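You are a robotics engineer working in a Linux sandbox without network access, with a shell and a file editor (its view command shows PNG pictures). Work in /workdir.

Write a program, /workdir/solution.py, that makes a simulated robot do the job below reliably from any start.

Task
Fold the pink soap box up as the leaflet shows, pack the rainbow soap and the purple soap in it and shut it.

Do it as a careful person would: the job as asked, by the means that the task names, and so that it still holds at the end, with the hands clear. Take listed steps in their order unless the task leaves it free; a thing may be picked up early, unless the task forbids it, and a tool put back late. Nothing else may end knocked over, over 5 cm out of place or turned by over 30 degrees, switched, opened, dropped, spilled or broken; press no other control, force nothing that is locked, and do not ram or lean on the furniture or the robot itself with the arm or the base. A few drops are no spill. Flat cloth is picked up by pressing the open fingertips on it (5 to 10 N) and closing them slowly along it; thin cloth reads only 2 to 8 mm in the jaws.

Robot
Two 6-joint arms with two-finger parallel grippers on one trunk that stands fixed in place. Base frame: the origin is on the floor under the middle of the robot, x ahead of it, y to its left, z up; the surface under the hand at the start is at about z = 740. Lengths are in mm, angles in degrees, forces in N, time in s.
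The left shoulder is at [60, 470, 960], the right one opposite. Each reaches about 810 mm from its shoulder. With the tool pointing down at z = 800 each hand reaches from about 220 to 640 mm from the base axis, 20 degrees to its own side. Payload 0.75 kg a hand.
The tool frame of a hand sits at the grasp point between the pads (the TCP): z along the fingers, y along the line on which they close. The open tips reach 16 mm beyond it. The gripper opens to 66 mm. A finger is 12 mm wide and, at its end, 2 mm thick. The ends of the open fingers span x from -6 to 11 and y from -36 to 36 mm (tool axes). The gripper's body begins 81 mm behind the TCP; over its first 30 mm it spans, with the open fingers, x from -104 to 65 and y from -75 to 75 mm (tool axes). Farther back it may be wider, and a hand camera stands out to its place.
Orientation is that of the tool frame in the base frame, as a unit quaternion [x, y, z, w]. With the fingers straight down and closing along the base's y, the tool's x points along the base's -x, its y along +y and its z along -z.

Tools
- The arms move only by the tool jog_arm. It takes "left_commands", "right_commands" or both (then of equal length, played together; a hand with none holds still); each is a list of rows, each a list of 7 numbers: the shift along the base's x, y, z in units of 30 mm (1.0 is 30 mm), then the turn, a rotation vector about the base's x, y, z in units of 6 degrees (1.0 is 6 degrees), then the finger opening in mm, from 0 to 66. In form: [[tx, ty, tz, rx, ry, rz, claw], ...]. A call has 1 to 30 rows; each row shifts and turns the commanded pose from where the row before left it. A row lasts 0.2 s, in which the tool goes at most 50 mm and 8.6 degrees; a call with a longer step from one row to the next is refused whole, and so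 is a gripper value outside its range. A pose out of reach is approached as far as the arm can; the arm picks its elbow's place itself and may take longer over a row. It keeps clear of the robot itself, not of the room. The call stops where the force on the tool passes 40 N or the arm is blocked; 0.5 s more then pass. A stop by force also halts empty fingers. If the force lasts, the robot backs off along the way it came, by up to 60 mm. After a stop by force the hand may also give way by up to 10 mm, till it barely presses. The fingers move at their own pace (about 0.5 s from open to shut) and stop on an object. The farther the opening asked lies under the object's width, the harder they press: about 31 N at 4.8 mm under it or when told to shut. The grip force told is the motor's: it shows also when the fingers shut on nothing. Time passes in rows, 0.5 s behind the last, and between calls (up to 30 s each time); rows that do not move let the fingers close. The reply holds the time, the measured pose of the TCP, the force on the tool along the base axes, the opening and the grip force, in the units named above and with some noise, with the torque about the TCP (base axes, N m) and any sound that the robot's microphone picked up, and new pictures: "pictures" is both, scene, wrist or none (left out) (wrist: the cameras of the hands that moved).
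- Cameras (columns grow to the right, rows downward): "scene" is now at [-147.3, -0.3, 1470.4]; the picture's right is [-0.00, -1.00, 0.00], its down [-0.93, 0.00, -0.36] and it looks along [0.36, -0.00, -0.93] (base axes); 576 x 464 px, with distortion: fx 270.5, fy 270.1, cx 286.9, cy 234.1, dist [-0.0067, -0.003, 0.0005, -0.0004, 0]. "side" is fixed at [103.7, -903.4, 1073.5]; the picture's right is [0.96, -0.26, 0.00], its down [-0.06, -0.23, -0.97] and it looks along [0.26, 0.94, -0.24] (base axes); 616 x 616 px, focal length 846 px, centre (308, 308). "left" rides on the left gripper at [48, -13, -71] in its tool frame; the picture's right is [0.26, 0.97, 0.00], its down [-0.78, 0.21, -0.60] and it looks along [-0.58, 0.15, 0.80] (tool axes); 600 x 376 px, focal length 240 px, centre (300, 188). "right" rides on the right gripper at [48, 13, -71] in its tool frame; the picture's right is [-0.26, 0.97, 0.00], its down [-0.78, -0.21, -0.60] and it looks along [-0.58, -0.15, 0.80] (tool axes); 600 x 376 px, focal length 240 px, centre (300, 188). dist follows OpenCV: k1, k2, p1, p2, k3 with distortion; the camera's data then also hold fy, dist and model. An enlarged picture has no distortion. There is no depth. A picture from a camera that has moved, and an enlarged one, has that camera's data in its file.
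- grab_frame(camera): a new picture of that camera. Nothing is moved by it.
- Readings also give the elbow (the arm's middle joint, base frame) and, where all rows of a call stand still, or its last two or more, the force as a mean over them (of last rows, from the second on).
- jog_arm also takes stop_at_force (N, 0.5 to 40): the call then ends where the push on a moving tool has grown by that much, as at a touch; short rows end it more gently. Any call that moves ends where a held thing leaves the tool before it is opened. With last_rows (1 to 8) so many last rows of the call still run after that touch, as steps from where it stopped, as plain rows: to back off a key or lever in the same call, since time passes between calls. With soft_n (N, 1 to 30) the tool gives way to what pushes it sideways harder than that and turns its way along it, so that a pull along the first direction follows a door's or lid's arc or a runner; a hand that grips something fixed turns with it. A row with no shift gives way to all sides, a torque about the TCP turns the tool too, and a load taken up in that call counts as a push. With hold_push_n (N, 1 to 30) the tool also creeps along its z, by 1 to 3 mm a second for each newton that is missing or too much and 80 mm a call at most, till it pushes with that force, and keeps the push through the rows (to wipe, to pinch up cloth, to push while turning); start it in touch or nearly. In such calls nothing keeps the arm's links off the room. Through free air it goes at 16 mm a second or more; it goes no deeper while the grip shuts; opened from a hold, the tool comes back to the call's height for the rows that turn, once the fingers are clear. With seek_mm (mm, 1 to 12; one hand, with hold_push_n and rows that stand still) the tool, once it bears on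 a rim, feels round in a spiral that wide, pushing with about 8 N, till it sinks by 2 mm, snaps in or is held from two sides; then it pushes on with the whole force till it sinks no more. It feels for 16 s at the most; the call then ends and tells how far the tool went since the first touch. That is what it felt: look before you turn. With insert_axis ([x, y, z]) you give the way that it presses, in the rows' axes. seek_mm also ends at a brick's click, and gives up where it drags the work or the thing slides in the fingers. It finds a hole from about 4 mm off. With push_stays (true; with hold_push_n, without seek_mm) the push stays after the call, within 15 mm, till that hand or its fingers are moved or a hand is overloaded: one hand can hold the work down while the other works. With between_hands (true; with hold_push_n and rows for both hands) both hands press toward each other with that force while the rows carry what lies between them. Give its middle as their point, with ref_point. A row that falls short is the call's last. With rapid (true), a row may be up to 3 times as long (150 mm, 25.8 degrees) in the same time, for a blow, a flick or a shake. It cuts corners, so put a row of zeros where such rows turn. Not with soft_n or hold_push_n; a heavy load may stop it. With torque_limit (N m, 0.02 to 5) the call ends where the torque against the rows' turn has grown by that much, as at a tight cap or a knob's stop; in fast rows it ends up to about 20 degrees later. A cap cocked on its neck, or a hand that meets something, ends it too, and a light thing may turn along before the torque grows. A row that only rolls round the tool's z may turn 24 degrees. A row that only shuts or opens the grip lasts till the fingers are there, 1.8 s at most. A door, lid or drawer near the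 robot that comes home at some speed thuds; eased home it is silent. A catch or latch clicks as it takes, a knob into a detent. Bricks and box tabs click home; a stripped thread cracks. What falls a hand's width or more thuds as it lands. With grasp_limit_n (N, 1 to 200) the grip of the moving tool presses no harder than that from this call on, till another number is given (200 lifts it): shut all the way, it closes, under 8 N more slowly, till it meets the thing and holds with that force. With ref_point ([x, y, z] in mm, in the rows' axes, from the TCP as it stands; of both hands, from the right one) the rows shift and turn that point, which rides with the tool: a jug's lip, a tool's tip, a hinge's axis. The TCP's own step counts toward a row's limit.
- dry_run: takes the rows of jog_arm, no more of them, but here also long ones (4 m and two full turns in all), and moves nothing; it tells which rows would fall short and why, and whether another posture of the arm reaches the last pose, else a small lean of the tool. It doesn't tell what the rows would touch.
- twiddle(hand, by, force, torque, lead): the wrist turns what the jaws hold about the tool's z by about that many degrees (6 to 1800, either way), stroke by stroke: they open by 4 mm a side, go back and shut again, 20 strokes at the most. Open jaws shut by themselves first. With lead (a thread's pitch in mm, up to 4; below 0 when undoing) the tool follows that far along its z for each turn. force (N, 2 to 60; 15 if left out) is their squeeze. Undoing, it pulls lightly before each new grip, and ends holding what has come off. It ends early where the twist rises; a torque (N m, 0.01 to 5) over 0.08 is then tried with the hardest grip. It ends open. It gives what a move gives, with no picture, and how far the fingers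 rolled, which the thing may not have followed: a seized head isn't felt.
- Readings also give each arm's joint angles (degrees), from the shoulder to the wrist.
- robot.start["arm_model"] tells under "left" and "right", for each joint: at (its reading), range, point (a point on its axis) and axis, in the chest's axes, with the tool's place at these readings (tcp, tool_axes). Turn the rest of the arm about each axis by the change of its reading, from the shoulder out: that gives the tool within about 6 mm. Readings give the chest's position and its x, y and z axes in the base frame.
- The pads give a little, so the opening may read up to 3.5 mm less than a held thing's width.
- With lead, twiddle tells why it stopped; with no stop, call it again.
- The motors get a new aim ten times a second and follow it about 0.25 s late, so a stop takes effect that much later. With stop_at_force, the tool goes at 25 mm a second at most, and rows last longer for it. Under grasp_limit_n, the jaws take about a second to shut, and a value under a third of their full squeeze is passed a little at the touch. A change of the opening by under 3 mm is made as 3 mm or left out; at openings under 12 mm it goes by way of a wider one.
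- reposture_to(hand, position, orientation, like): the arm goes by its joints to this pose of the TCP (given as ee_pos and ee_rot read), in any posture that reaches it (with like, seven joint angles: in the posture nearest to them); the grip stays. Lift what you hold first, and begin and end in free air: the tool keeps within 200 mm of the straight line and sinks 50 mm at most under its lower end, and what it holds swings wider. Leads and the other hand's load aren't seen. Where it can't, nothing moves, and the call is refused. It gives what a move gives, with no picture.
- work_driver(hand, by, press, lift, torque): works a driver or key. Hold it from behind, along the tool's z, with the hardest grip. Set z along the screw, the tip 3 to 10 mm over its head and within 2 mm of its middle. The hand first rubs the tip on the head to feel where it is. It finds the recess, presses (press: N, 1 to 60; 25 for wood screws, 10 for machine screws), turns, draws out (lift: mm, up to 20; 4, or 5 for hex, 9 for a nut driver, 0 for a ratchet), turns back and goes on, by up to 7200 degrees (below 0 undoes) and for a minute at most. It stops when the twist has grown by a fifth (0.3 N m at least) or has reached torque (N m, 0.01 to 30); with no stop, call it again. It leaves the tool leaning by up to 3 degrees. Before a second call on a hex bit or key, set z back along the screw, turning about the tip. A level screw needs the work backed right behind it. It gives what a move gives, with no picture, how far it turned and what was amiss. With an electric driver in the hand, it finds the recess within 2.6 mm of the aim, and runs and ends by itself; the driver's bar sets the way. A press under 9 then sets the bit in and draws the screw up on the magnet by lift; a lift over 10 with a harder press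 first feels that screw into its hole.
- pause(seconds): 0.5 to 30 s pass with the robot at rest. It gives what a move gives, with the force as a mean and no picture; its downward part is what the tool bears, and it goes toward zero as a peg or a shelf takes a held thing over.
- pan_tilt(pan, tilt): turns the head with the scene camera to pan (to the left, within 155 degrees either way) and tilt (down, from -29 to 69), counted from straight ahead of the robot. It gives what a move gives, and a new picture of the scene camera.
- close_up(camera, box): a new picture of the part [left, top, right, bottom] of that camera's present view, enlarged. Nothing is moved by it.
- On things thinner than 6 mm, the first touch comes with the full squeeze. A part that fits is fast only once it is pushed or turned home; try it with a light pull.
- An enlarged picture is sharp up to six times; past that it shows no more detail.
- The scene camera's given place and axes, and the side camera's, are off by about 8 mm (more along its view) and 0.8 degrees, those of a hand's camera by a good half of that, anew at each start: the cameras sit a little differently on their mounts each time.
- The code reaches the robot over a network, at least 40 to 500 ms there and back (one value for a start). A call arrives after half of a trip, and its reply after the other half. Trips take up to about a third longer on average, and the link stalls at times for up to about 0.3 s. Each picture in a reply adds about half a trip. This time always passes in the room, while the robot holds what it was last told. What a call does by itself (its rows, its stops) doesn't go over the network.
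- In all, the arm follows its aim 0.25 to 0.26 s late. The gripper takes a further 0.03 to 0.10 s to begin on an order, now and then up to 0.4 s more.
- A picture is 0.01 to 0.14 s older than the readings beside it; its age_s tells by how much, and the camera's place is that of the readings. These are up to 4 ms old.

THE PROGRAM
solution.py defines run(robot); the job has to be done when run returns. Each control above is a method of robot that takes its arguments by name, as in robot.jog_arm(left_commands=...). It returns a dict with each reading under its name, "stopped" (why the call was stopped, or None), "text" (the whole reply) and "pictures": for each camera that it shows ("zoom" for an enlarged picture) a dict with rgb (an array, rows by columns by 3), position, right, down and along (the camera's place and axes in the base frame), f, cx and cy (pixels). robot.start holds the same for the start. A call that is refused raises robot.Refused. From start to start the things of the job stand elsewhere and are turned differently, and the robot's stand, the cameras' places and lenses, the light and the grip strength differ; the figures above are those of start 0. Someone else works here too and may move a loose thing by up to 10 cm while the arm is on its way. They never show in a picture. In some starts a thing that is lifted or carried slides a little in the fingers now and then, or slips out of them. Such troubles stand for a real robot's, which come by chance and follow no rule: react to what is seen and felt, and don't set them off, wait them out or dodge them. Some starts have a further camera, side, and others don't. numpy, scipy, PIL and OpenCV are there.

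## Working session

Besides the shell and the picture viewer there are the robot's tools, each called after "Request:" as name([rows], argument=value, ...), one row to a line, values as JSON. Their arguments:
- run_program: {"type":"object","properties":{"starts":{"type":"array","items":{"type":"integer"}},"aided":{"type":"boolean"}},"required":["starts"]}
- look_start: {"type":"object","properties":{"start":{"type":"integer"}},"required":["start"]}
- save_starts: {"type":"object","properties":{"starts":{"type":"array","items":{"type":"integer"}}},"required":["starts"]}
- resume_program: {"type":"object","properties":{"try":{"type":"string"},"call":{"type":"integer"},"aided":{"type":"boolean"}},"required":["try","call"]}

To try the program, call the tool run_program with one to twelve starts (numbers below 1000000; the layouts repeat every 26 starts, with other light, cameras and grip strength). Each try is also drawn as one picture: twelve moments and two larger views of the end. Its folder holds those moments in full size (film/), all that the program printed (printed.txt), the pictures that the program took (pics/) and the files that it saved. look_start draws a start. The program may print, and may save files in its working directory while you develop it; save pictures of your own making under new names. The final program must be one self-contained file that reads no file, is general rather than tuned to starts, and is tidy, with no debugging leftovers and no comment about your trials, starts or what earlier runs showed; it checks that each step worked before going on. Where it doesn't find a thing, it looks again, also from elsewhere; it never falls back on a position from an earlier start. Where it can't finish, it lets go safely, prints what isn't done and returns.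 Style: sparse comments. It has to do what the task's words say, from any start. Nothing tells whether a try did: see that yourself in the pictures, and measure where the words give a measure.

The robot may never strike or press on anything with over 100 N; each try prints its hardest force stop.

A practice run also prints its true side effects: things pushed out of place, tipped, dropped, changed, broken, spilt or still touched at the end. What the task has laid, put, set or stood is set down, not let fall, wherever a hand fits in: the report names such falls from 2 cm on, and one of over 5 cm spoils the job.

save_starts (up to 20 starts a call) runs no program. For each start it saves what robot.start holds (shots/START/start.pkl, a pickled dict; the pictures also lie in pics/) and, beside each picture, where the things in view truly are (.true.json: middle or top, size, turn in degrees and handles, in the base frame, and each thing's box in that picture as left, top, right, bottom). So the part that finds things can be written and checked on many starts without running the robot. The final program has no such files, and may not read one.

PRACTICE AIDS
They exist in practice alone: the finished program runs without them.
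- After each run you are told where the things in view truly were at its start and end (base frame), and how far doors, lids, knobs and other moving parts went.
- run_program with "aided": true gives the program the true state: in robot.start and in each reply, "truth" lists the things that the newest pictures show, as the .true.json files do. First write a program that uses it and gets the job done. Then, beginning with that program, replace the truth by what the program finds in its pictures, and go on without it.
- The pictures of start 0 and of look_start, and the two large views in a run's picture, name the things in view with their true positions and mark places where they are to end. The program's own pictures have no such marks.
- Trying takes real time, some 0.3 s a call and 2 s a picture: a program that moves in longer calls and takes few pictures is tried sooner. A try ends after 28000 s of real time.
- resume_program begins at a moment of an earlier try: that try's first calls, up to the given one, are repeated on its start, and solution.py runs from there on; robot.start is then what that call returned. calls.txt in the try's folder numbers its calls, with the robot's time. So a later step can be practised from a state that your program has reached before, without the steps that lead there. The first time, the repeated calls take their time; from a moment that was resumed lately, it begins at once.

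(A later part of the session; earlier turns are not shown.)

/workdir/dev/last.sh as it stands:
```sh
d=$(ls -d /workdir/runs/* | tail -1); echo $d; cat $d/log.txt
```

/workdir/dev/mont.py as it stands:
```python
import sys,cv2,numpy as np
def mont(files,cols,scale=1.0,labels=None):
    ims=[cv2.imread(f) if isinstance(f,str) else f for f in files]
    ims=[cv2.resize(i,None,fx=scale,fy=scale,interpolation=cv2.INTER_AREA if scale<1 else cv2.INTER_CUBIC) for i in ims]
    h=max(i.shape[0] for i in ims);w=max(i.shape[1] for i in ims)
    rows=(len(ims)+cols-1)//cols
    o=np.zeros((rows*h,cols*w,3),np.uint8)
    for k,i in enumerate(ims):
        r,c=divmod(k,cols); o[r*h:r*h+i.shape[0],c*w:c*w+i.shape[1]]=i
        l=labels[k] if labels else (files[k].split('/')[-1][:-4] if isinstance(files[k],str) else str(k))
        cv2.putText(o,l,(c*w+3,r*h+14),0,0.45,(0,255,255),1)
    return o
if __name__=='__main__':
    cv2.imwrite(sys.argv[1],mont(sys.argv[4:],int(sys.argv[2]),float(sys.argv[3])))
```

```bash
cd /workdir && sh dev/last.sh | sed 's/ 741.0 / /' | tail -n +15; python3 dev/mont.py dev/m.png 2 0.6 runs/034_start9/pics/*zoom.png
```

```text
#216 [3 20] [-23 30] O [ 5.4 17. ] I [-21.3  27. ] 28.5 [15.8 2]
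#217  T {WT:96.8 FW:87.1 IW:36.0 LFE:89.4 RS:89.7 LS:89.7} [344.0 56.0 -25.0 0]
#218 [2 17] [-21 23] O [ 1.3 15.4] I [-22.2  21.6] 24.3 [10.0 0]
#219  T {IW:41.7} [344.0 56.0 -25.0 0]
#221 [2 12] [-20 16] O [ 2.4 11.8] I [-19.7  15.8] 22.4 [7.7 1]
#222  T {WT:98.4 FW:88.2 IW:57.1} [344.0 56.0 -25.0 0]
#223 [2 9] [-19 11] O [ 1.9 10.7] I [-20.1  12.8] 22.1 [7.6 0]
#224  T {} [344.0 56.0 -25.0 0]
#224 checkpoint wedged t 391.8
#225 0 18.9 32.6 [] []
#226 pinched T {WT:96.8 IW:59.5 BW:2.6} [344.0 56.0 744.0 -25.0 3]
#227 7 9.9 32.4 [] []
#228 pinched T {IW:108.1 WT:70.5 FW:89.7 BW:0.0 RS:88.4 LS:88.4} [344.0 56.0 -25.0 0]
#229 14 11.8 33.3 [] []
#230 pinched T {IW:107.1 WT:68.4} [344.0 56.0 -25.0 0]
#231 7 9.6 33.3 [] []
#232 pinched T {WT:70.9} [344.0 55.0 -25.0 0]
#233 0 8.3 33.3 [] []
#234 pinched T {WT:74.2} [344.0 55.0 -25.0 0]
#235 10 10.2 33.0 [] []
#236 pinched T {IW:108.2 WT:71.2} [344.0 55.0 -25.0 0]
#237 0 8.3 33.5 [heard: click, click] []
#238 pinched T {IW:100.0 WT:80.7} [344.0 55.0 742.0 -25.0 0]
#241 rest T {WT:79.7 IW:99.0 RFE:89.4} [344.0 55.0 742.0 -25.0 0]
#242 checkpoint rolled t 408.5
```

```bash
cd /workdir && ls -la . src dev && wc -l src/*.py dev/*.py && cat src/a_core.py
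```

```text
.:
total 88
drwxr-xr-x  8 agent agent  4096 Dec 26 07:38 .
drwxr-xr-x 22 root  root   4096 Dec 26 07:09 ..
drwxr-xr-x  2 agent agent  4096 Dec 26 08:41 dev
drwxr-xr-x  2 agent agent  4096 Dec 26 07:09 pics
drwxr-xr-x 35 agent agent  4096 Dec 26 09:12 runs
drwxr-xr-x 32 agent agent  4096 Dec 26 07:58 shots
-rw-r--r--  1 agent agent 55616 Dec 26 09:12 solution.py
drwxr-xr-x  2 agent agent  4096 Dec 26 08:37 src
drwxr-xr-x  3 agent agent  4096 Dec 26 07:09 start0

dev:
total 444
drwxr-xr-x 2 agent agent   4096 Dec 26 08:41 .
drwxr-xr-x 8 agent agent   4096 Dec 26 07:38 ..
-rw-r--r-- 1 agent agent   1198 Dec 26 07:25 a3.py
-rw-r--r-- 1 agent agent    645 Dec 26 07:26 a3b.py
-rw-r--r-- 1 agent agent   1415 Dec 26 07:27 a4.py
-rw-r--r-- 1 agent agent   1985 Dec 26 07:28 a5.py
-rw-r--r-- 1 agent agent   1849 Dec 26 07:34 a6.py
-rw-r--r-- 1 agent agent   2569 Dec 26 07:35 a7.py
-rw-r--r-- 1 agent agent    508 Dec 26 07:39 build.py
-rw-r--r-- 1 agent agent   1106 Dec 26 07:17 e1.py
-rw-r--r-- 1 agent agent   1405 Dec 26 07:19 e2.py
-rw-r--r-- 1 agent agent   1547 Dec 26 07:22 e3.py
-rw-r--r-- 1 agent agent   1270 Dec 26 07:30 e4.py
-rw-r--r-- 1 agent agent   2695 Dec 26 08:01 geo.py
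-rw-r--r-- 1 agent agent   4208 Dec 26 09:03 harness.py
-rw-r--r-- 1 agent agent     62 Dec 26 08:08 last.sh
-rw-r--r-- 1 agent agent    885 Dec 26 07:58 lay.py
-rw-r--r-- 1 agent agent   3866 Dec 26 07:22 lib0.py
-rw-r--r-- 1 agent agent 314921 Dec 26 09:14 m.png
-rw-r--r-- 1 agent agent    792 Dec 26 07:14 mont.py
-rw-r--r-- 1 agent agent    637 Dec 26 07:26 rect.py
-rw-r--r-- 1 agent agent    744 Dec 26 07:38 t_find.py
-rw-r--r-- 1 agent agent    716 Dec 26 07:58 tv.py
-rw-r--r-- 1 agent agent   4066 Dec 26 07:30 vis0.py
-rw-r--r-- 1 agent agent    983 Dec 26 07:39 x1.py
-rw-r--r-- 1 agent agent   1355 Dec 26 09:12 x10.py
-rw-r--r-- 1 agent agent   1784 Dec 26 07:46 x2.py
-rw-r--r-- 1 agent agent   1942 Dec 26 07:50 x3.py
-rw-r--r-- 1 agent agent    626 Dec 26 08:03 x4.py
-rw-r--r-- 1 agent agent    840 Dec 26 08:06 x5.py
-rw-r--r-- 1 agent agent   1925 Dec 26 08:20 x6.py
-rw-r--r-- 1 agent agent    877 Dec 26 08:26 x7.py
-rw-r--r-- 1 agent agent    228 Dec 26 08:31 x8.py
-rw-r--r-- 1 agent agent    917 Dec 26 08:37 x9.py

src:
total 52
drwxr-xr-x 2 agent agent  4096 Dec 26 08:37 .
drwxr-xr-x 8 agent agent  4096 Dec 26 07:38 ..
-rw-r--r-- 1 agent agent 14449 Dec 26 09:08 a_core.py
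-rw-r--r-- 1 agent agent  9111 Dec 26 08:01 b_vision.py
-rw-r--r-- 1 agent agent  3686 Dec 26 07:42 c_calib.py
-rw-r--r-- 1 agent agent  9343 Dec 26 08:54 e_job.py
  349 src/a_core.py
  174 src/b_vision.py
   83 src/c_calib.py
  165 src/e_job.py
   20 dev/a3.py
   10 dev/a3b.py
   23 dev/a4.py
   29 dev/a5.py
   28 dev/a6.py
   36 dev/a7.py
    7 dev/build.py
   27 dev/e1.py
   28 dev/e2.py
   27 dev/e3.py
   22 dev/e4.py
   49 dev/geo.py
   79 dev/harness.py
   12 dev/lay.py
   70 dev/lib0.py
   14 dev/mont.py
   10 dev/rect.py
   12 dev/t_find.py
   12 dev/tv.py
   57 dev/vis0.py
   20 dev/x1.py
   21 dev/x10.py
   27 dev/x2.py
   26 dev/x3.py
   10 dev/x4.py
   14 dev/x5.py
   31 dev/x6.py
   17 dev/x7.py
    7 dev/x8.py
   19 dev/x9.py
 1535 total
"""Folds the pink mailer box, packs both soaps and shuts the lid."""
from contextlib import suppress

import cv2
import numpy as np
from scipy.optimize import least_squares
from scipy.spatial.transform import Rotation

TABLE = 740.0
UP = np.array([0.0, 0.0, 1.0])
TIP = np.array([2.7, 0.0, 16.0])  # middle between the finger ends, tool frame


class Failed(Exception):
    pass


class Slipped(Failed):
    pass


def vec(*v):
    return np.array(v, float)


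def unit(v):
    return np.asarray(v, float) / np.linalg.norm(v)


def cross(a, b):
    return vec(a[1] * b[2] - a[2] * b[1], a[2] * b[0] - a[0] * b[2], a[0] * b[1] - a[1] * b[0])


def exp3(w):
    return cv2.Rodrigues(np.asarray(w, float))[0]


def log3(R):
    v = vec(R[2, 1] - R[1, 2], R[0, 2] - R[2, 0], R[1, 0] - R[0, 1]) / 2
    s, c = np.linalg.norm(v), (np.trace(R) - 1) / 2
    if c < -0.99:
        return Rotation.from_matrix(R).as_rotvec()
    return v if s < 1e-9 else v * np.arctan2(s, c) / s


def turn(axis, degrees):
    return exp3(unit(axis) * np.radians(degrees))


def wrap(degrees):
    return (degrees + 180) % 360 - 180


def sind(a):
    return np.sin(np.radians(a))


def cosd(a):
    return np.cos(np.radians(a))


class Pose:
    def __init__(self, p, R=np.eye(3)):
        self.p, self.R = np.array(p, float), R

    def __mul__(self, other):
        return Pose(self.p + self.R @ other.p, self.R @ other.R)

    def __call__(self, points):
        return np.asarray(points, float) @ self.R.T + self.p

    def inv(self):
        return Pose(-self.R.T @ self.p, self.R.T)

    def shifted(self, *d):
        return Pose(self.p + np.ravel(d), self.R)

    def to(self, other):
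        return np.r_[other.p - self.p, log3(other.R @ self.R.T)]

    def step(self, d):
        return Pose(self.p + d[:3], exp3(d[3:]) @ self.R)

    def swung(self, point, axis, degrees):
        R = turn(axis, degrees)
        return Pose(point + R @ (self.p - point), R @ self.R)

    @property
    def yaw(self):
        return np.degrees(np.arctan2(self.R[1, 0], self.R[0, 0]))


def flat_pose(x, y, yaw):
    return Pose([x, y, TABLE], turn(UP, yaw))


def aim(heading, lean, roll=0.0):
    """Tool axes for fingers that lean from straight down toward a heading.

    At roll 0 the jaws close crosswise to the heading, with the camera below the fingers.
    """
    return turn(UP, heading) @ turn((0, 1, 0), 180 - lean) @ turn(UP, roll)


class Arm:
    """Kinematics, calibration and friction feed-forward of one arm. Poses are those of the finger ends."""

    JOINTS = [0, 1, 3, 4, 5, 6]
    BAND = np.radians([0.2, 0.55, 0.45, 0.15, 0.18, 0.15])
    BAND_PER_NM = np.radians([0, 0.075, 0, 0, 0, 0])
    SAG_PER_NM = np.radians([0, 0.17, 0.085, 0, 0, 0])
    STIFFNESS = vec(140, 260, 230, 60, 60, 30)
    # joint zeros, link lag, link sag (degrees), camera shift (mm), camera turn (degrees)
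    CAL_MEAN = np.r_[np.zeros(6), -0.05, -0.15, -0.15, -0.12, -0.05, -0.1, np.zeros(8)]
    CAL_SD = np.r_[1, 1, 1, 2.5, 2.5, 2.5, np.full(6, 0.05), 0.06, 0.15, np.full(3, 4.0), np.full(3, 0.35)]

    def __init__(self, start, name):
        model, chest = start["arm_model"][name], np.array(start["chest position"])
        self.name, self.sign = name, 1 if name == "left" else -1
        self.zero = np.radians(model["at"])[self.JOINTS]
        self.limits = np.radians(model["range"])[self.JOINTS]
        self.points = np.array(model["point"])[self.JOINTS] + chest
        self.axes = np.array([unit(model["axis"][j]) for j in self.JOINTS])
        axes = Rotation.from_matrix(np.array(model["tool_axes"]).T).as_matrix()
        self.home = Pose(model["tcp"] + chest, axes)
        self.cal = self.CAL_MEAN.copy()
        self.side = np.zeros(6)
        self.read(start)
        self.claw = 66.0
        self.trim = np.zeros(18)  # offset of the command, friction band, local rest
        self.trim_cov = np.diag(np.radians([0] * 6 + [0.1, 0.2, 0.1] + [0.06] * 9) ** 2)
        self.restart(self.q - self.SAG_PER_NM * self.gravity(self.q))

    def read(self, reply):
        get = lambda key: np.array(reply[f"{self.name}_{key}"], float)
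        tcp = Pose(get("ee_pos"), Rotation.from_quat(get("ee_rot")).as_matrix())
        self.q = self.ik(tcp, np.radians(get("joint angles"))[self.JOINTS])[0]
        self.force, self.width = get("ft_force"), float(get("gripper_width"))

    def restart(self, commanded):
        """Begins anew from a guess at the commanded angles; the filter finds what is off."""
        self.goal, self.load, self.strain = self.q.copy(), np.zeros(3), np.zeros(6)
        self.sent = self.fk(commanded)[0]
        self.trim[:6] = self.trim_cov[:6] = self.trim_cov[:, :6] = 0
        self.trim_cov[:6, :6] = np.diag(np.r_[2, 2, 6, np.radians([0.7] * 3)] ** 2)

    def fk(self, q):
        R, t, axes, points = np.eye(3), np.zeros(3), [], []
        for axis, point, angle in zip(self.axes, self.points, q - self.zero):
            axes.append(R @ axis)
            points.append(R @ point + t)
            R = R @ exp3(axis * angle)
            t = points[-1] - R @ point
        return Pose(t, R) * self.home, np.array(axes), np.array(points)

    def jacobian(self, q, offset=np.zeros(3)):
        tcp, axes, points = self.fk(q)
        return tcp, np.r_[np.cross(axes, tcp(offset) - points).T, axes.T]

    def ik(self, tcp, q):
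        weight = vec(1, 1, 1, 200, 200, 200)
        for _ in range(40):
            now, J = self.jacobian(q)
            error, J = now.to(tcp) * weight, J * weight[:, None]
            if np.linalg.norm(error) < 0.02:
                break
            d = np.linalg.solve(J.T @ J + 4 * np.eye(6), J.T @ error)
            q = np.clip(q + d * min(1, 0.3 / np.abs(d).max()), *self.limits.T)
        return q, np.linalg.norm(error)

    def gravity(self, q):
        tcp, axes, p = self.fk(q)
        fore = 0.9 * (p[2] + p[4]) / 2 + 0.3 * p[5] + 0.7 * tcp((0, 0, -100))
        moments = fore + 0.8 * (p[1] + p[2]) / 2 - 2.7 * p[1], fore - 1.9 * p[2]
        return vec(0, *[-0.0098 * axes[j + 1] @ cross(m, UP) for j, m in enumerate(moments)], 0, 0, 0)

    def slack(self, gravity, side, cal):
        sag = vec(0, cal[12] * (gravity[1] - 7.5), cal[13] * (gravity[2] - 4), 0, 0, 0)
        return np.radians(cal[:6] + cal[6:12] * side + sag)

    def true_tcp(self, q, side, cal):
        return self.fk(q + self.slack(self.gravity(q), side, cal))[0]

    @property
    def pose(self):
        return self.true_tcp(self.q, self.side, self.cal) * Pose(TIP)

    @property
    def target(self):
        return self.true_tcp(self.goal, self.side, self.cal) * Pose(TIP)

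    def camera(self, mount, q=None, side=None, cal=None):
        q, side, cal = (self.q, self.side, self.cal) if q is None else (q, side, cal)
        return self.true_tcp(q, side, cal) * mount.step(np.r_[cal[14:17], np.radians(cal[17:])])

    def trim_matrix(self, q, side):
        tcp, J = self.jacobian(q)
        weight = vec(1, 1, 1, 200, 200, 200)
        J = J * weight[:, None]
        inverse = np.linalg.solve(J.T @ J + 400 * np.eye(6), J.T) * weight
        return np.c_[inverse[:, :3], inverse[:, 3:] @ tcp.R, np.diag(side), np.eye(6)]

    def motor_aim(self, q, side, load):
        g = self.gravity(q)
        push = self.jacobian(q, TIP)[1][:3].T @ load / 1000 / self.STIFFNESS
        band = self.BAND + self.BAND_PER_NM * np.abs(g)
        return q + band * side - self.SAG_PER_NM * g + push + self.strain + self.trim_matrix(q, side) @ self.trim

    def learn(self, moved):
        """After a move through free air, what is left of the error trims the feed-forward."""
        drift = np.radians(0.1) * min(1.0, np.abs(moved).max() / 0.3 + 0.2)
        self.trim_cov[12:, 12:] += np.eye(6) * drift ** 2
        sliding = np.abs(self.side) > 0.99
        if sliding.any():
            H = self.trim_matrix(self.goal, self.side)[sliding]
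            gain = self.trim_cov @ H.T @ np.linalg.inv(H @ self.trim_cov @ H.T + np.eye(len(H)) * np.radians(0.07) ** 2)
            self.trim += gain @ np.clip((self.goal - self.q)[sliding], -0.03, 0.03)
            self.trim_cov -= gain @ H @ self.trim_cov

    def absorb(self, limit):
        """What the joints lag behind under a load is kept as a lead of the command, up to a force."""
        strain = self.strain + self.goal - self.q
        J = self.jacobian(self.q, TIP)[1][:3]
        force = np.linalg.solve(J @ (J / self.STIFFNESS).T / 1000, J @ strain)
        self.strain, self.goal = strain * min(1, limit / (np.linalg.norm(force) + 1e-6)), self.q.copy()
        return np.linalg.norm(force)

    def trace(self, poses, speed):
        """Link angles along straight lines through the poses."""
        now, path = self.target, []
        q = self.goal + self.slack(self.gravity(self.goal), self.side, self.cal)
        for pose in poses:
            d = now.to(pose)
            n = int(np.ceil(max(np.linalg.norm(d[:3]) / speed, np.linalg.norm(d[3:]) / min(0.1, speed / 90), 1e-3)))
            for k in range(1, n + 1):
                q, miss = self.ik(now.step(d * k / n) * Pose(-TIP), q)
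                if miss > 3:
                    raise Failed(f"the {self.name} hand can't reach {pose.p.round()}")
                path.append(q)
            now = pose
        return path

    def solve(self, pose):
        """Joint angles for a pose in the usual posture, or None."""
        heading = np.arctan2(*(pose.p - self.points[0])[1::-1]) * self.axes[0][2]
        for roll in (0, 2, -2):
            q, miss = self.ik(pose * Pose(-TIP), vec(heading, 0.5, 1, 0, 1.2, roll))
            if miss < 1 and q[4] > 0.15 and abs(q[3]) < 2.6:
                return q
        return None

    def route(self, pose):
        """Poses along a straight line, with the wrist turning the way that its joints allow."""
        end, start = self.solve(pose), self.target.p
        if end is None:
            raise Failed(f"the {self.name} hand can't reach {pose.p.round()}")
        parts = np.linspace(0, 1, int(np.abs(end - self.goal).max() / 0.4) + 2)[1:-1]
        return [Pose(start + k * (pose.p - start), self.fk(self.goal + k * (end - self.goal))[0].R) for k in parts] + [pose]

    def stay(self, count, claw=None, load=None):
        return self.rows([self.target] * count, claw=claw, load=load)

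    def row(self, q):
        tcp = self.fk(q)[0]
        d, self.sent = self.sent.to(tcp), tcp
        n = int(max(np.linalg.norm(d[:3]) / 48, np.degrees(np.linalg.norm(d[3:])) / 8.4)) + 1
        return [[*map(float, d[:3] / 30 / n), *map(float, np.degrees(d[3:]) / 6 / n), float(self.claw)]] * n

    def rows(self, poses, speed=10.0, claw=None, load=None):
        """Rows through the poses. Speed is in mm a row; load is the force to exert by the end."""
        rows, path = [], self.trace(poses, speed)
        link = self.goal + self.slack(self.gravity(self.goal), self.side, self.cal)
        load0, load1 = self.load, self.load if load is None else np.array(load, float)
        self.claw = self.claw if claw is None else claw
        relax = 0 if load is None else self.strain / len(path)
        for k, q in enumerate(path):
            side = np.clip(self.side + (q - link) / np.radians(0.05), -1, 1)
            # Joints that turn back are first taken across their dead band.
            if np.abs(side - self.side)[:3].max() > 1 and np.abs(q - link).max() < 0.04:
                here = link - self.slack(self.gravity(self.goal), side, self.cal)
                rows += self.row(self.motor_aim(here, side, self.load))
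            self.side, link = side, q
            self.load, self.strain = load0 + (load1 - load0) * (k + 1) / len(path), self.strain - relax
            self.goal = q - self.slack(self.gravity(self.goal), side, self.cal)
            rows += self.row(self.motor_aim(self.goal, side, self.load))
        return rows


class Rig:
    def __init__(self, robot):
        self.robot = robot
        self.left, self.right = Arm(robot.start, "left"), Arm(robot.start, "right")
        self.arms = self.left, self.right

    @staticmethod
    def pad(rows):
        length = max(map(len, rows.values()))
        for arm, own in rows.items():
            own += [[0.0] * 6 + [float(arm.claw)]] * (length - len(own))
        return length

    def send(self, rows):
        for k in range(0, self.pad(rows), 30):
            reply = self.robot.jog_arm(**{f"{arm.name}_commands": own[k:k + 30] for arm, own in rows.items()})
            for arm in self.arms:
                arm.read(reply)
            if reply["stopped"]:
                for arm in rows:
                    arm.restart(arm.q)
                LOG("STOP", reply["stopped"][:110])  #DEV
                raise (Slipped if "left the tool" in reply["stopped"] else Failed)(reply["stopped"])
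        return reply

    def move(self, arm, *poses, speed=25.0, claw=None, load=None, free=False):
        """Free tells that nothing is touched, so that the move may trim the feed-forward."""
        before = arm.goal
        reply = self.send({arm: arm.rows(poses or [arm.target], speed, claw, load)})
        if free:
            arm.learn(arm.goal - before)
        return reply

    def travel(self, arm, pose, *then, claw=None):
        self.move(arm, *arm.route(pose), *then, speed=35, claw=claw, free=True)

    def move_both(self, left, right, speed=25.0, claw=None, load=None, free=False):
        """Both hands pass the poses of their equally long lists in step."""
        before, rows = [arm.goal for arm in self.arms], {arm: [] for arm in self.arms}
        for poses in zip(left, right):
            for arm, pose in zip(self.arms, poses):
                rows[arm] += arm.rows([pose], speed, claw, load)
            self.pad(rows)
        self.send(rows)
        for arm, goal in zip(self.arms if free else [], before):
            arm.learn(arm.goal - goal)

    def servo(self, arm, pose, limit=10, claw=None, tolerance=1.5, tries=3):
        """Goes to a pose against a load that isn't known. Gives the distance that is left."""
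        for _ in range(tries):
            force = arm.absorb(limit)  #DEV
            with suppress(Slipped):
                self.move(arm, pose, speed=5, claw=claw)
            miss = np.linalg.norm(arm.pose.p - pose.p)
            self.servoed = force, _  #DEV
            if miss < tolerance:
                break
        return miss

    def grab(self, camera):
        return View(self.robot.grab_frame(camera=camera)["pictures"][camera])
```

```bash
cd /workdir && cat src/b_vision.py src/c_calib.py
```

```text
class View:
    def __init__(self, picture):
        self.rgb, self.f = picture["rgb"], picture["f"]
        self.centre = vec(picture["cx"], picture["cy"]) - 0.5
        axes = np.stack([picture["right"], picture["down"], picture["along"]], 1)
        self.pose = Pose(picture["position"], Rotation.from_matrix(axes).as_matrix())
        smooth = cv2.GaussianBlur(self.rgb.astype(np.float32), (0, 0), 0.7)
        self.light = smooth.mean(2)
        self.red = smooth[..., 0] + smooth[..., 2] - 2 * smooth[..., 1]
        r, g, b = np.moveaxis(np.log(cv2.blur(smooth, (3, 3)) + 8), 2, 0)
        self.magenta, self.warm = r + b - 2 * g, r - b
        self.pink = (self.magenta > 0.15) & (self.warm > 0.05) & (self.light > 40)

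    def pixels(self, local):
        return self.centre + self.f * local[..., :2] / np.maximum(local[..., 2:], 1)

    def project(self, points):
        return self.pixels(self.pose.inv()(points))

    def on_level(self, uv, z):
        ray = self.pose.R @ np.r_[(uv - self.centre) / self.f, 1]
        return self.pose.p + ray * (z - self.pose.p[2]) / ray[2]


def sample(image, uv):
    uv = uv.astype(np.float32)
    return cv2.remap(image.astype(np.float32), uv[..., 0], uv[..., 1], cv2.INTER_LINEAR, borderValue=np.nan)


def finger_corners(view, light, mount):
    """The two end corners of each open finger, from a picture with a light ground behind them."""
    found = []
    for y in (-33, 33):
        uv = view.pixels(mount.inv()(TIP + [[5, y, 0], [-5, y, 0], [0, y, -16]]))
        u, v = uv[:2].mean(0).astype(int) - 50
        patch = cv2.resize(light[v:v + 100, u:u + 100], None, fx=4, fy=4, interpolation=cv2.INTER_CUBIC)
        dark, bright = np.percentile(patch, [5, 65])
        _, labels, stats, _ = cv2.connectedComponentsWithStats((patch < dark + 0.45 * (bright - dark)).astype(np.uint8))
        points = (np.argwhere(labels == 1 + stats[1:, 4].argmax())[:, ::-1] + 0.5) / 4 - 0.5 + (u, v)
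        along = unit(uv[0] - uv[1])
        out = vec(along[1], -along[0])
        out *= np.sign(out @ (uv[0] - uv[2]))
        for direction in (out + 0.9 * along, out - 0.3 * along):
            reach = points @ direction
            found.append(points[reach > reach.max() - 0.25].mean(0))
    return np.array(found)


# The blank in its own frame: x along the box, y toward the lid, origin under the middle of the floor.
CARD = 2.9
RIM = [(65.8, 208.1), (77.3, 180.5), (82.6, 180.5), (82.6, 173.5), (110.4, 163.1), (110.4, 124.6), (103.2, 110.4),
       (95.3, 100), (83.1, 93.6), (82.6, 87.6), (86.5, 87.6), (90.1, 92.3), (111, 92.3), (120.9, 73), (120.9, 48.2),
       (122.7, 48.2), (122.7, -48.2), (120.9, -48.2), (120.9, -73.3), (111, -93), (90.1, -93), (87, -88), (84, -88),
       (81.1, -127.8), (65.1, -127.8), (63.3, -130.4), (31.9, -130.4), (30.2, -127.8)]
OUTLINE = np.array(RIM + [(-x, y) for x, y in RIM[::-1]])


def mirrored(*half):
    return list(half) + [(-x, y) for x, y in half[::-1]]


class Panel:
    def __init__(self, parent, crease, outward, corners):
        self.parent, self.crease, self.out = parent, vec(*crease, CARD / 2), vec(*outward, 0)
        self.corners = np.array(corners, float)
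        self.axis = cross(self.out, UP)
        self.length = ((self.corners - crease) @ outward).max()


PANELS = {
    "floor": Panel(None, (0, 0), (0, 1), mirrored((86.5, 51.5), (86.5, -51.5))),
    "front wall": Panel("floor", (0, -51.5), (0, -1), mirrored((87, -51.5), (87, -88))),
    "wall top": Panel("front wall", (0, -88), (0, -1), mirrored((84, -88), (84, -94.5))),
    "inner wall": Panel("wall top", (0, -94.5), (0, -1), mirrored((83.5, -94.5), (81.1, -127.8))),
    "back wall": Panel("floor", (0, 51.5), (0, 1), mirrored((86.5, 87.6), (86.5, 51.5))),
    "lid": Panel("back wall", (0, 87.6), (0, 1), mirrored((82.5, 180.5), (82.5, 87.6))),
    "lid flap": Panel("lid", (0, 180.5), (0, 1), mirrored((65.8, 208.1), (77.3, 180.5))),
}
for hand, s in (("left", -1), ("right", 1)):
    flip = vec(s, 1)
    PANELS[f"{hand} side"] = Panel("floor", (86.5 * s, 0), (s, 0),
                                   flip * [(86.5, 48.2), (122.7, 48.2), (122.7, -48.2), (86.5, -48.2)])
    PANELS[f"{hand} lid wing"] = Panel("lid", (82.3 * s, 140), (s, 0), flip * [
        (82.3, 173.5), (110.4, 163.1), (110.4, 124.6), (103.2, 110.4), (95.3, 100), (82.3, 93.6)])
    for end, t in (("front", -1), ("back", 1)):
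        PANELS[f"{hand} {end} ear"] = Panel(f"{hand} side", (105 * s, 48.2 * t), (0, t), vec(s, t) * [
            (90.1, 48.2), (90.1, 92.6), (111, 92.6), (120.9, 73), (120.9, 48.2)])


def panel_frames(pose, angles):
    """For each panel, the pose that takes its place in the flat blank to where it is now."""
    frames = {"floor": pose}
    for name, panel in PANELS.items():
        if panel.parent:
            frames[name] = frames[panel.parent] * Pose((0, 0, 0)).swung(panel.crease, panel.axis, angles.get(name, 0))
    return frames


def edge_samples(polygon, step=3.0, z=CARD):
    """Points along a clockwise polygon, with the edge's direction and its outward normal."""
    rows = []
    for a, b in zip(polygon, np.roll(polygon, -1, 0)):
        length, (dx, dy) = np.linalg.norm(b - a), unit(b - a)
        if length > 8:
            rows += [(*(a + t * vec(dx, dy)), z, dx, dy, 0, -dy, dx, 0) for t in np.arange(2, length - 2, step)]
    return np.array(rows).reshape(-1, 3, 3)


def top_view(view, image, z, cell):
    x, y = np.meshgrid(np.arange(0, 800, cell), np.arange(-600, 600, cell), indexing="ij")
    return sample(image, view.project(np.stack([x, y, np.full_like(x, z)], -1)))


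def find_blank(view, cell=3.0):
    """Rough pose of the flat blank by matching its outline; dark parts may hide it."""
    bright = np.percentile(view.light, 75)
    score = np.where(view.pink, 1.0, np.where(view.light < 0.5 * bright, 0.0, -1.0))
    top = np.nan_to_num(top_view(view, score, TABLE + CARD, cell))
    half = int(235 / cell)
    top = np.pad(top, half)
    best = (0.0, None)
    for yaw in range(-180, 180, 3):
        shape = np.zeros((2 * half + 1, 2 * half + 1), np.float32)
        corners = OUTLINE @ turn(UP, yaw)[:2, :2].T / cell + half
        cv2.fillPoly(shape, [np.round(corners[:, ::-1] * 16).astype(np.int32)], 1, shift=4)
        margin = cv2.dilate(shape, np.ones((9, 9))) - shape
        match = cv2.matchTemplate(top, shape - margin, cv2.TM_CCORR) / shape.sum()
        i, j = np.unravel_index(match.argmax(), match.shape)
        if match[i, j] > best[0]:
            best = (match[i, j], flat_pose(i * cell, j * cell - 600, yaw))
    return best


def match_edges(view, placed, samples, reach):
    """Where the card ends, searched across each edge. Placed is the model's pose in the camera frame."""
    local = placed(samples[:, 0])
    uv = view.pixels(local)
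    tangent = view.pixels(local + 0.1 * samples[:, 1] @ placed.R.T) - uv
    normal = np.c_[-tangent[:, 1], tangent[:, 0]] / (np.linalg.norm(tangent, axis=1)[:, None] + 1e-9)
    normal *= np.sign(((view.pixels(local + 0.1 * samples[:, 2] @ placed.R.T) - uv) * normal).sum(1))[:, None]
    steps = np.arange(-reach - 6, reach + 6.1, 0.5)
    line = uv[:, None] + normal[:, None] * steps[:, None]
    red, light, pink = (sample(image, line) for image in (view.red, view.light, view.pink))
    bright = light[:, 10:-14] - light[:, 14:-10]
    drop = red[:, 10:-14] - red[:, 14:-10] + 0.3 * np.maximum(bright, 0)
    clean = (pink[:, 6:-18] > 0.5) & (pink[:, 24:] < 0.5) & (light[:, 24:] > 0.45 * light[:, 6:-18])
    drop = np.where(clean & np.isfinite(drop), drop, 0)
    i, j = np.arange(len(uv)), drop.argmax(1).clip(1, drop.shape[1] - 2)
    before, peak, after = drop[i, j - 1], drop[i, j], drop[i, j + 1]
    shift = steps[12:-12][j] + 0.5 * np.clip((after - before) / (2 * (2 * peak - before - after) + 1e-6), -0.5, 0.5)
    return uv + normal * shift[:, None], normal, (peak > 8) & (local[:, 2] > 20)


def fit_edges(view, guess, samples, spread, reaches=(30, 20, 12, 8, 5, 3, 3)):
    """Refines a world pose. Gives it, the number of edge points that agree, and their information."""
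    pose, prior = guess, np.diag(1 / np.r_[spread[:3], np.radians(spread[3:])] ** 2)
    to_camera = view.pose.inv()
    for reach in reaches:
        seen, normal, valid = match_edges(view, to_camera * pose, samples, reach)
        if valid.sum() < 15:
            return guess, 0, np.zeros((6, 6))
        seen, normal = seen[valid], normal[valid]
        for _ in range(4):
            world = pose(samples[valid, 0])
            local = to_camera(world)
            error = ((view.pixels(local) - seen) * normal).sum(1)
            slope = view.f / local[:, 2:] * np.c_[normal, -(normal * local[:, :2]).sum(1) / local[:, 2]] @ view.pose.R.T
            J = np.c_[slope, np.cross(world - pose.p, slope)]
            weight = 1 / (1 + (error / max(0.6, reach / 5)) ** 2) / max(1, reach / 4) ** 2
            information = J.T @ (J * weight[:, None])
            pose = pose.step(-np.linalg.solve(information + prior, J.T @ (weight * error) + prior @ guess.to(pose)))
    return pose, int((np.abs(error) < 1).sum()), information


def camera_mount(arm, view):
    return arm.fk(arm.q)[0].inv() * view.pose


def reachable(arm, pose):
    q, miss = arm.ik(pose * Pose(-TIP), arm.goal)
    return miss < 1 and q[2] > 0.3 and abs(q[4]) > 0.3


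def viewpoint(arm, point, R, distance):
    """A pose from which the hand's camera sees the point clear of the fingers."""
    pose = Pose(point - R @ (vec(45, 0, -87) + distance * unit((-0.35, 0, 1))), R)
    pose.p[2] = max(pose.p[2], TABLE + 90)
    pose.p[0] = np.clip(pose.p[0], 270, 450)
    for _ in range(25):
        if reachable(arm, pose):
            return pose
        pose = pose.shifted(0, 10 * arm.sign, 0)
    return None


def calibrate(rig, blank):
    """Fits joint zeros and camera mounts of both arms to pictures of the blank. Gives the blank's pose."""
    samples, shots, fingers = edge_samples(OUTLINE), [], []
    for arm in rig.arms:
        s, views = arm.sign, []
        for heading, lean, roll in ((50, 5, 0), (90, 35, 0), (90, 40, 80), (100, 20, 30), (10, 30, 0),
                                    (10, 35, -70), (50, 40, -80), (60, 10, 50)):
            pose = viewpoint(arm, blank((0, 20, 0)), aim(-s * heading, lean, -s * roll), 230)
            if pose is None:
                continue
            rig.move(arm, pose, speed=35, claw=66, free=True)
            view = rig.grab(arm.name)
            views.append(view)
            found, count, information = fit_edges(view, blank, samples, vec(20, 20, 10, 4, 4, 5),
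                                                  (45, 30, 20, 12, 8, 5, 3, 3))
            if count > 90:
                spread = np.linalg.inv(information + 1e-4 * np.eye(6)) * 0.4 ** 2
                spread += np.diag(np.r_[[0.7] * 3, np.radians([0.15] * 3)] ** 2)
                shots.append((arm, arm.q, arm.side, camera_mount(arm, view), view.pose.inv() * found,
                              np.linalg.cholesky(np.linalg.inv(spread)).T))
        mount = camera_mount(arm, view)
        fingers.append((view, mount, finger_corners(view, np.percentile([v.light for v in views], 80, axis=0), mount)))
        rig.move(arm, rest_pose(arm), speed=40, free=True)
    corners = TIP + [[x, y, 0] for y in (-33, 33) for x in (5, -5)]

    def unpack(x):
        cals = [Arm.CAL_MEAN + Arm.CAL_SD * part for part in np.split(x[3:], 2)]
        return flat_pose(blank.p[0] + x[0], blank.p[1] + x[1], blank.yaw + x[2] / 3), dict(zip(rig.arms, cals))

    def errors(x):
        pose, cals = unpack(x)
        parts = [weight @ pose.to(arm.camera(mount, q, side, cals[arm]) * seen)
                 for arm, q, side, mount, seen, weight in shots]
        for cal, (view, mount, seen) in zip(cals.values(), fingers):
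            camera = mount.step(np.r_[cal[14:17], np.radians(cal[17:])])
            parts.append((view.pixels(camera.inv()(corners)) - seen).ravel() / 0.5)
        return np.concatenate(parts + [x[3:]])

    fit = least_squares(errors, np.zeros(3 + 2 * len(Arm.CAL_SD)), loss="soft_l1", f_scale=2.5)
    pose, cals = unpack(fit.x)
    for arm in rig.arms:
        arm.cal = cals[arm]
    LOG("calib", len(shots), fit.cost, pose.p, pose.yaw, [a.cal for a in rig.arms], fit.fun[6 * len(shots):][:16])  #DEV
    return pose


def rest_pose(arm):
    return Pose([300, 330 * arm.sign, 940], aim(-30 * arm.sign, 10))


def look(rig, arm):
    """A picture from the hand's camera, placed by the calibrated arm."""
    view = rig.grab(arm.name)
    view.pose = arm.camera(camera_mount(arm, view))
    return view


def placed(point, R, on_tool=(0, 0, 0)):
    """The hand's pose that puts a point of the tool, counted from the finger ends, at a place."""
    return Pose(point - R @ np.array(on_tool, float), R)
```

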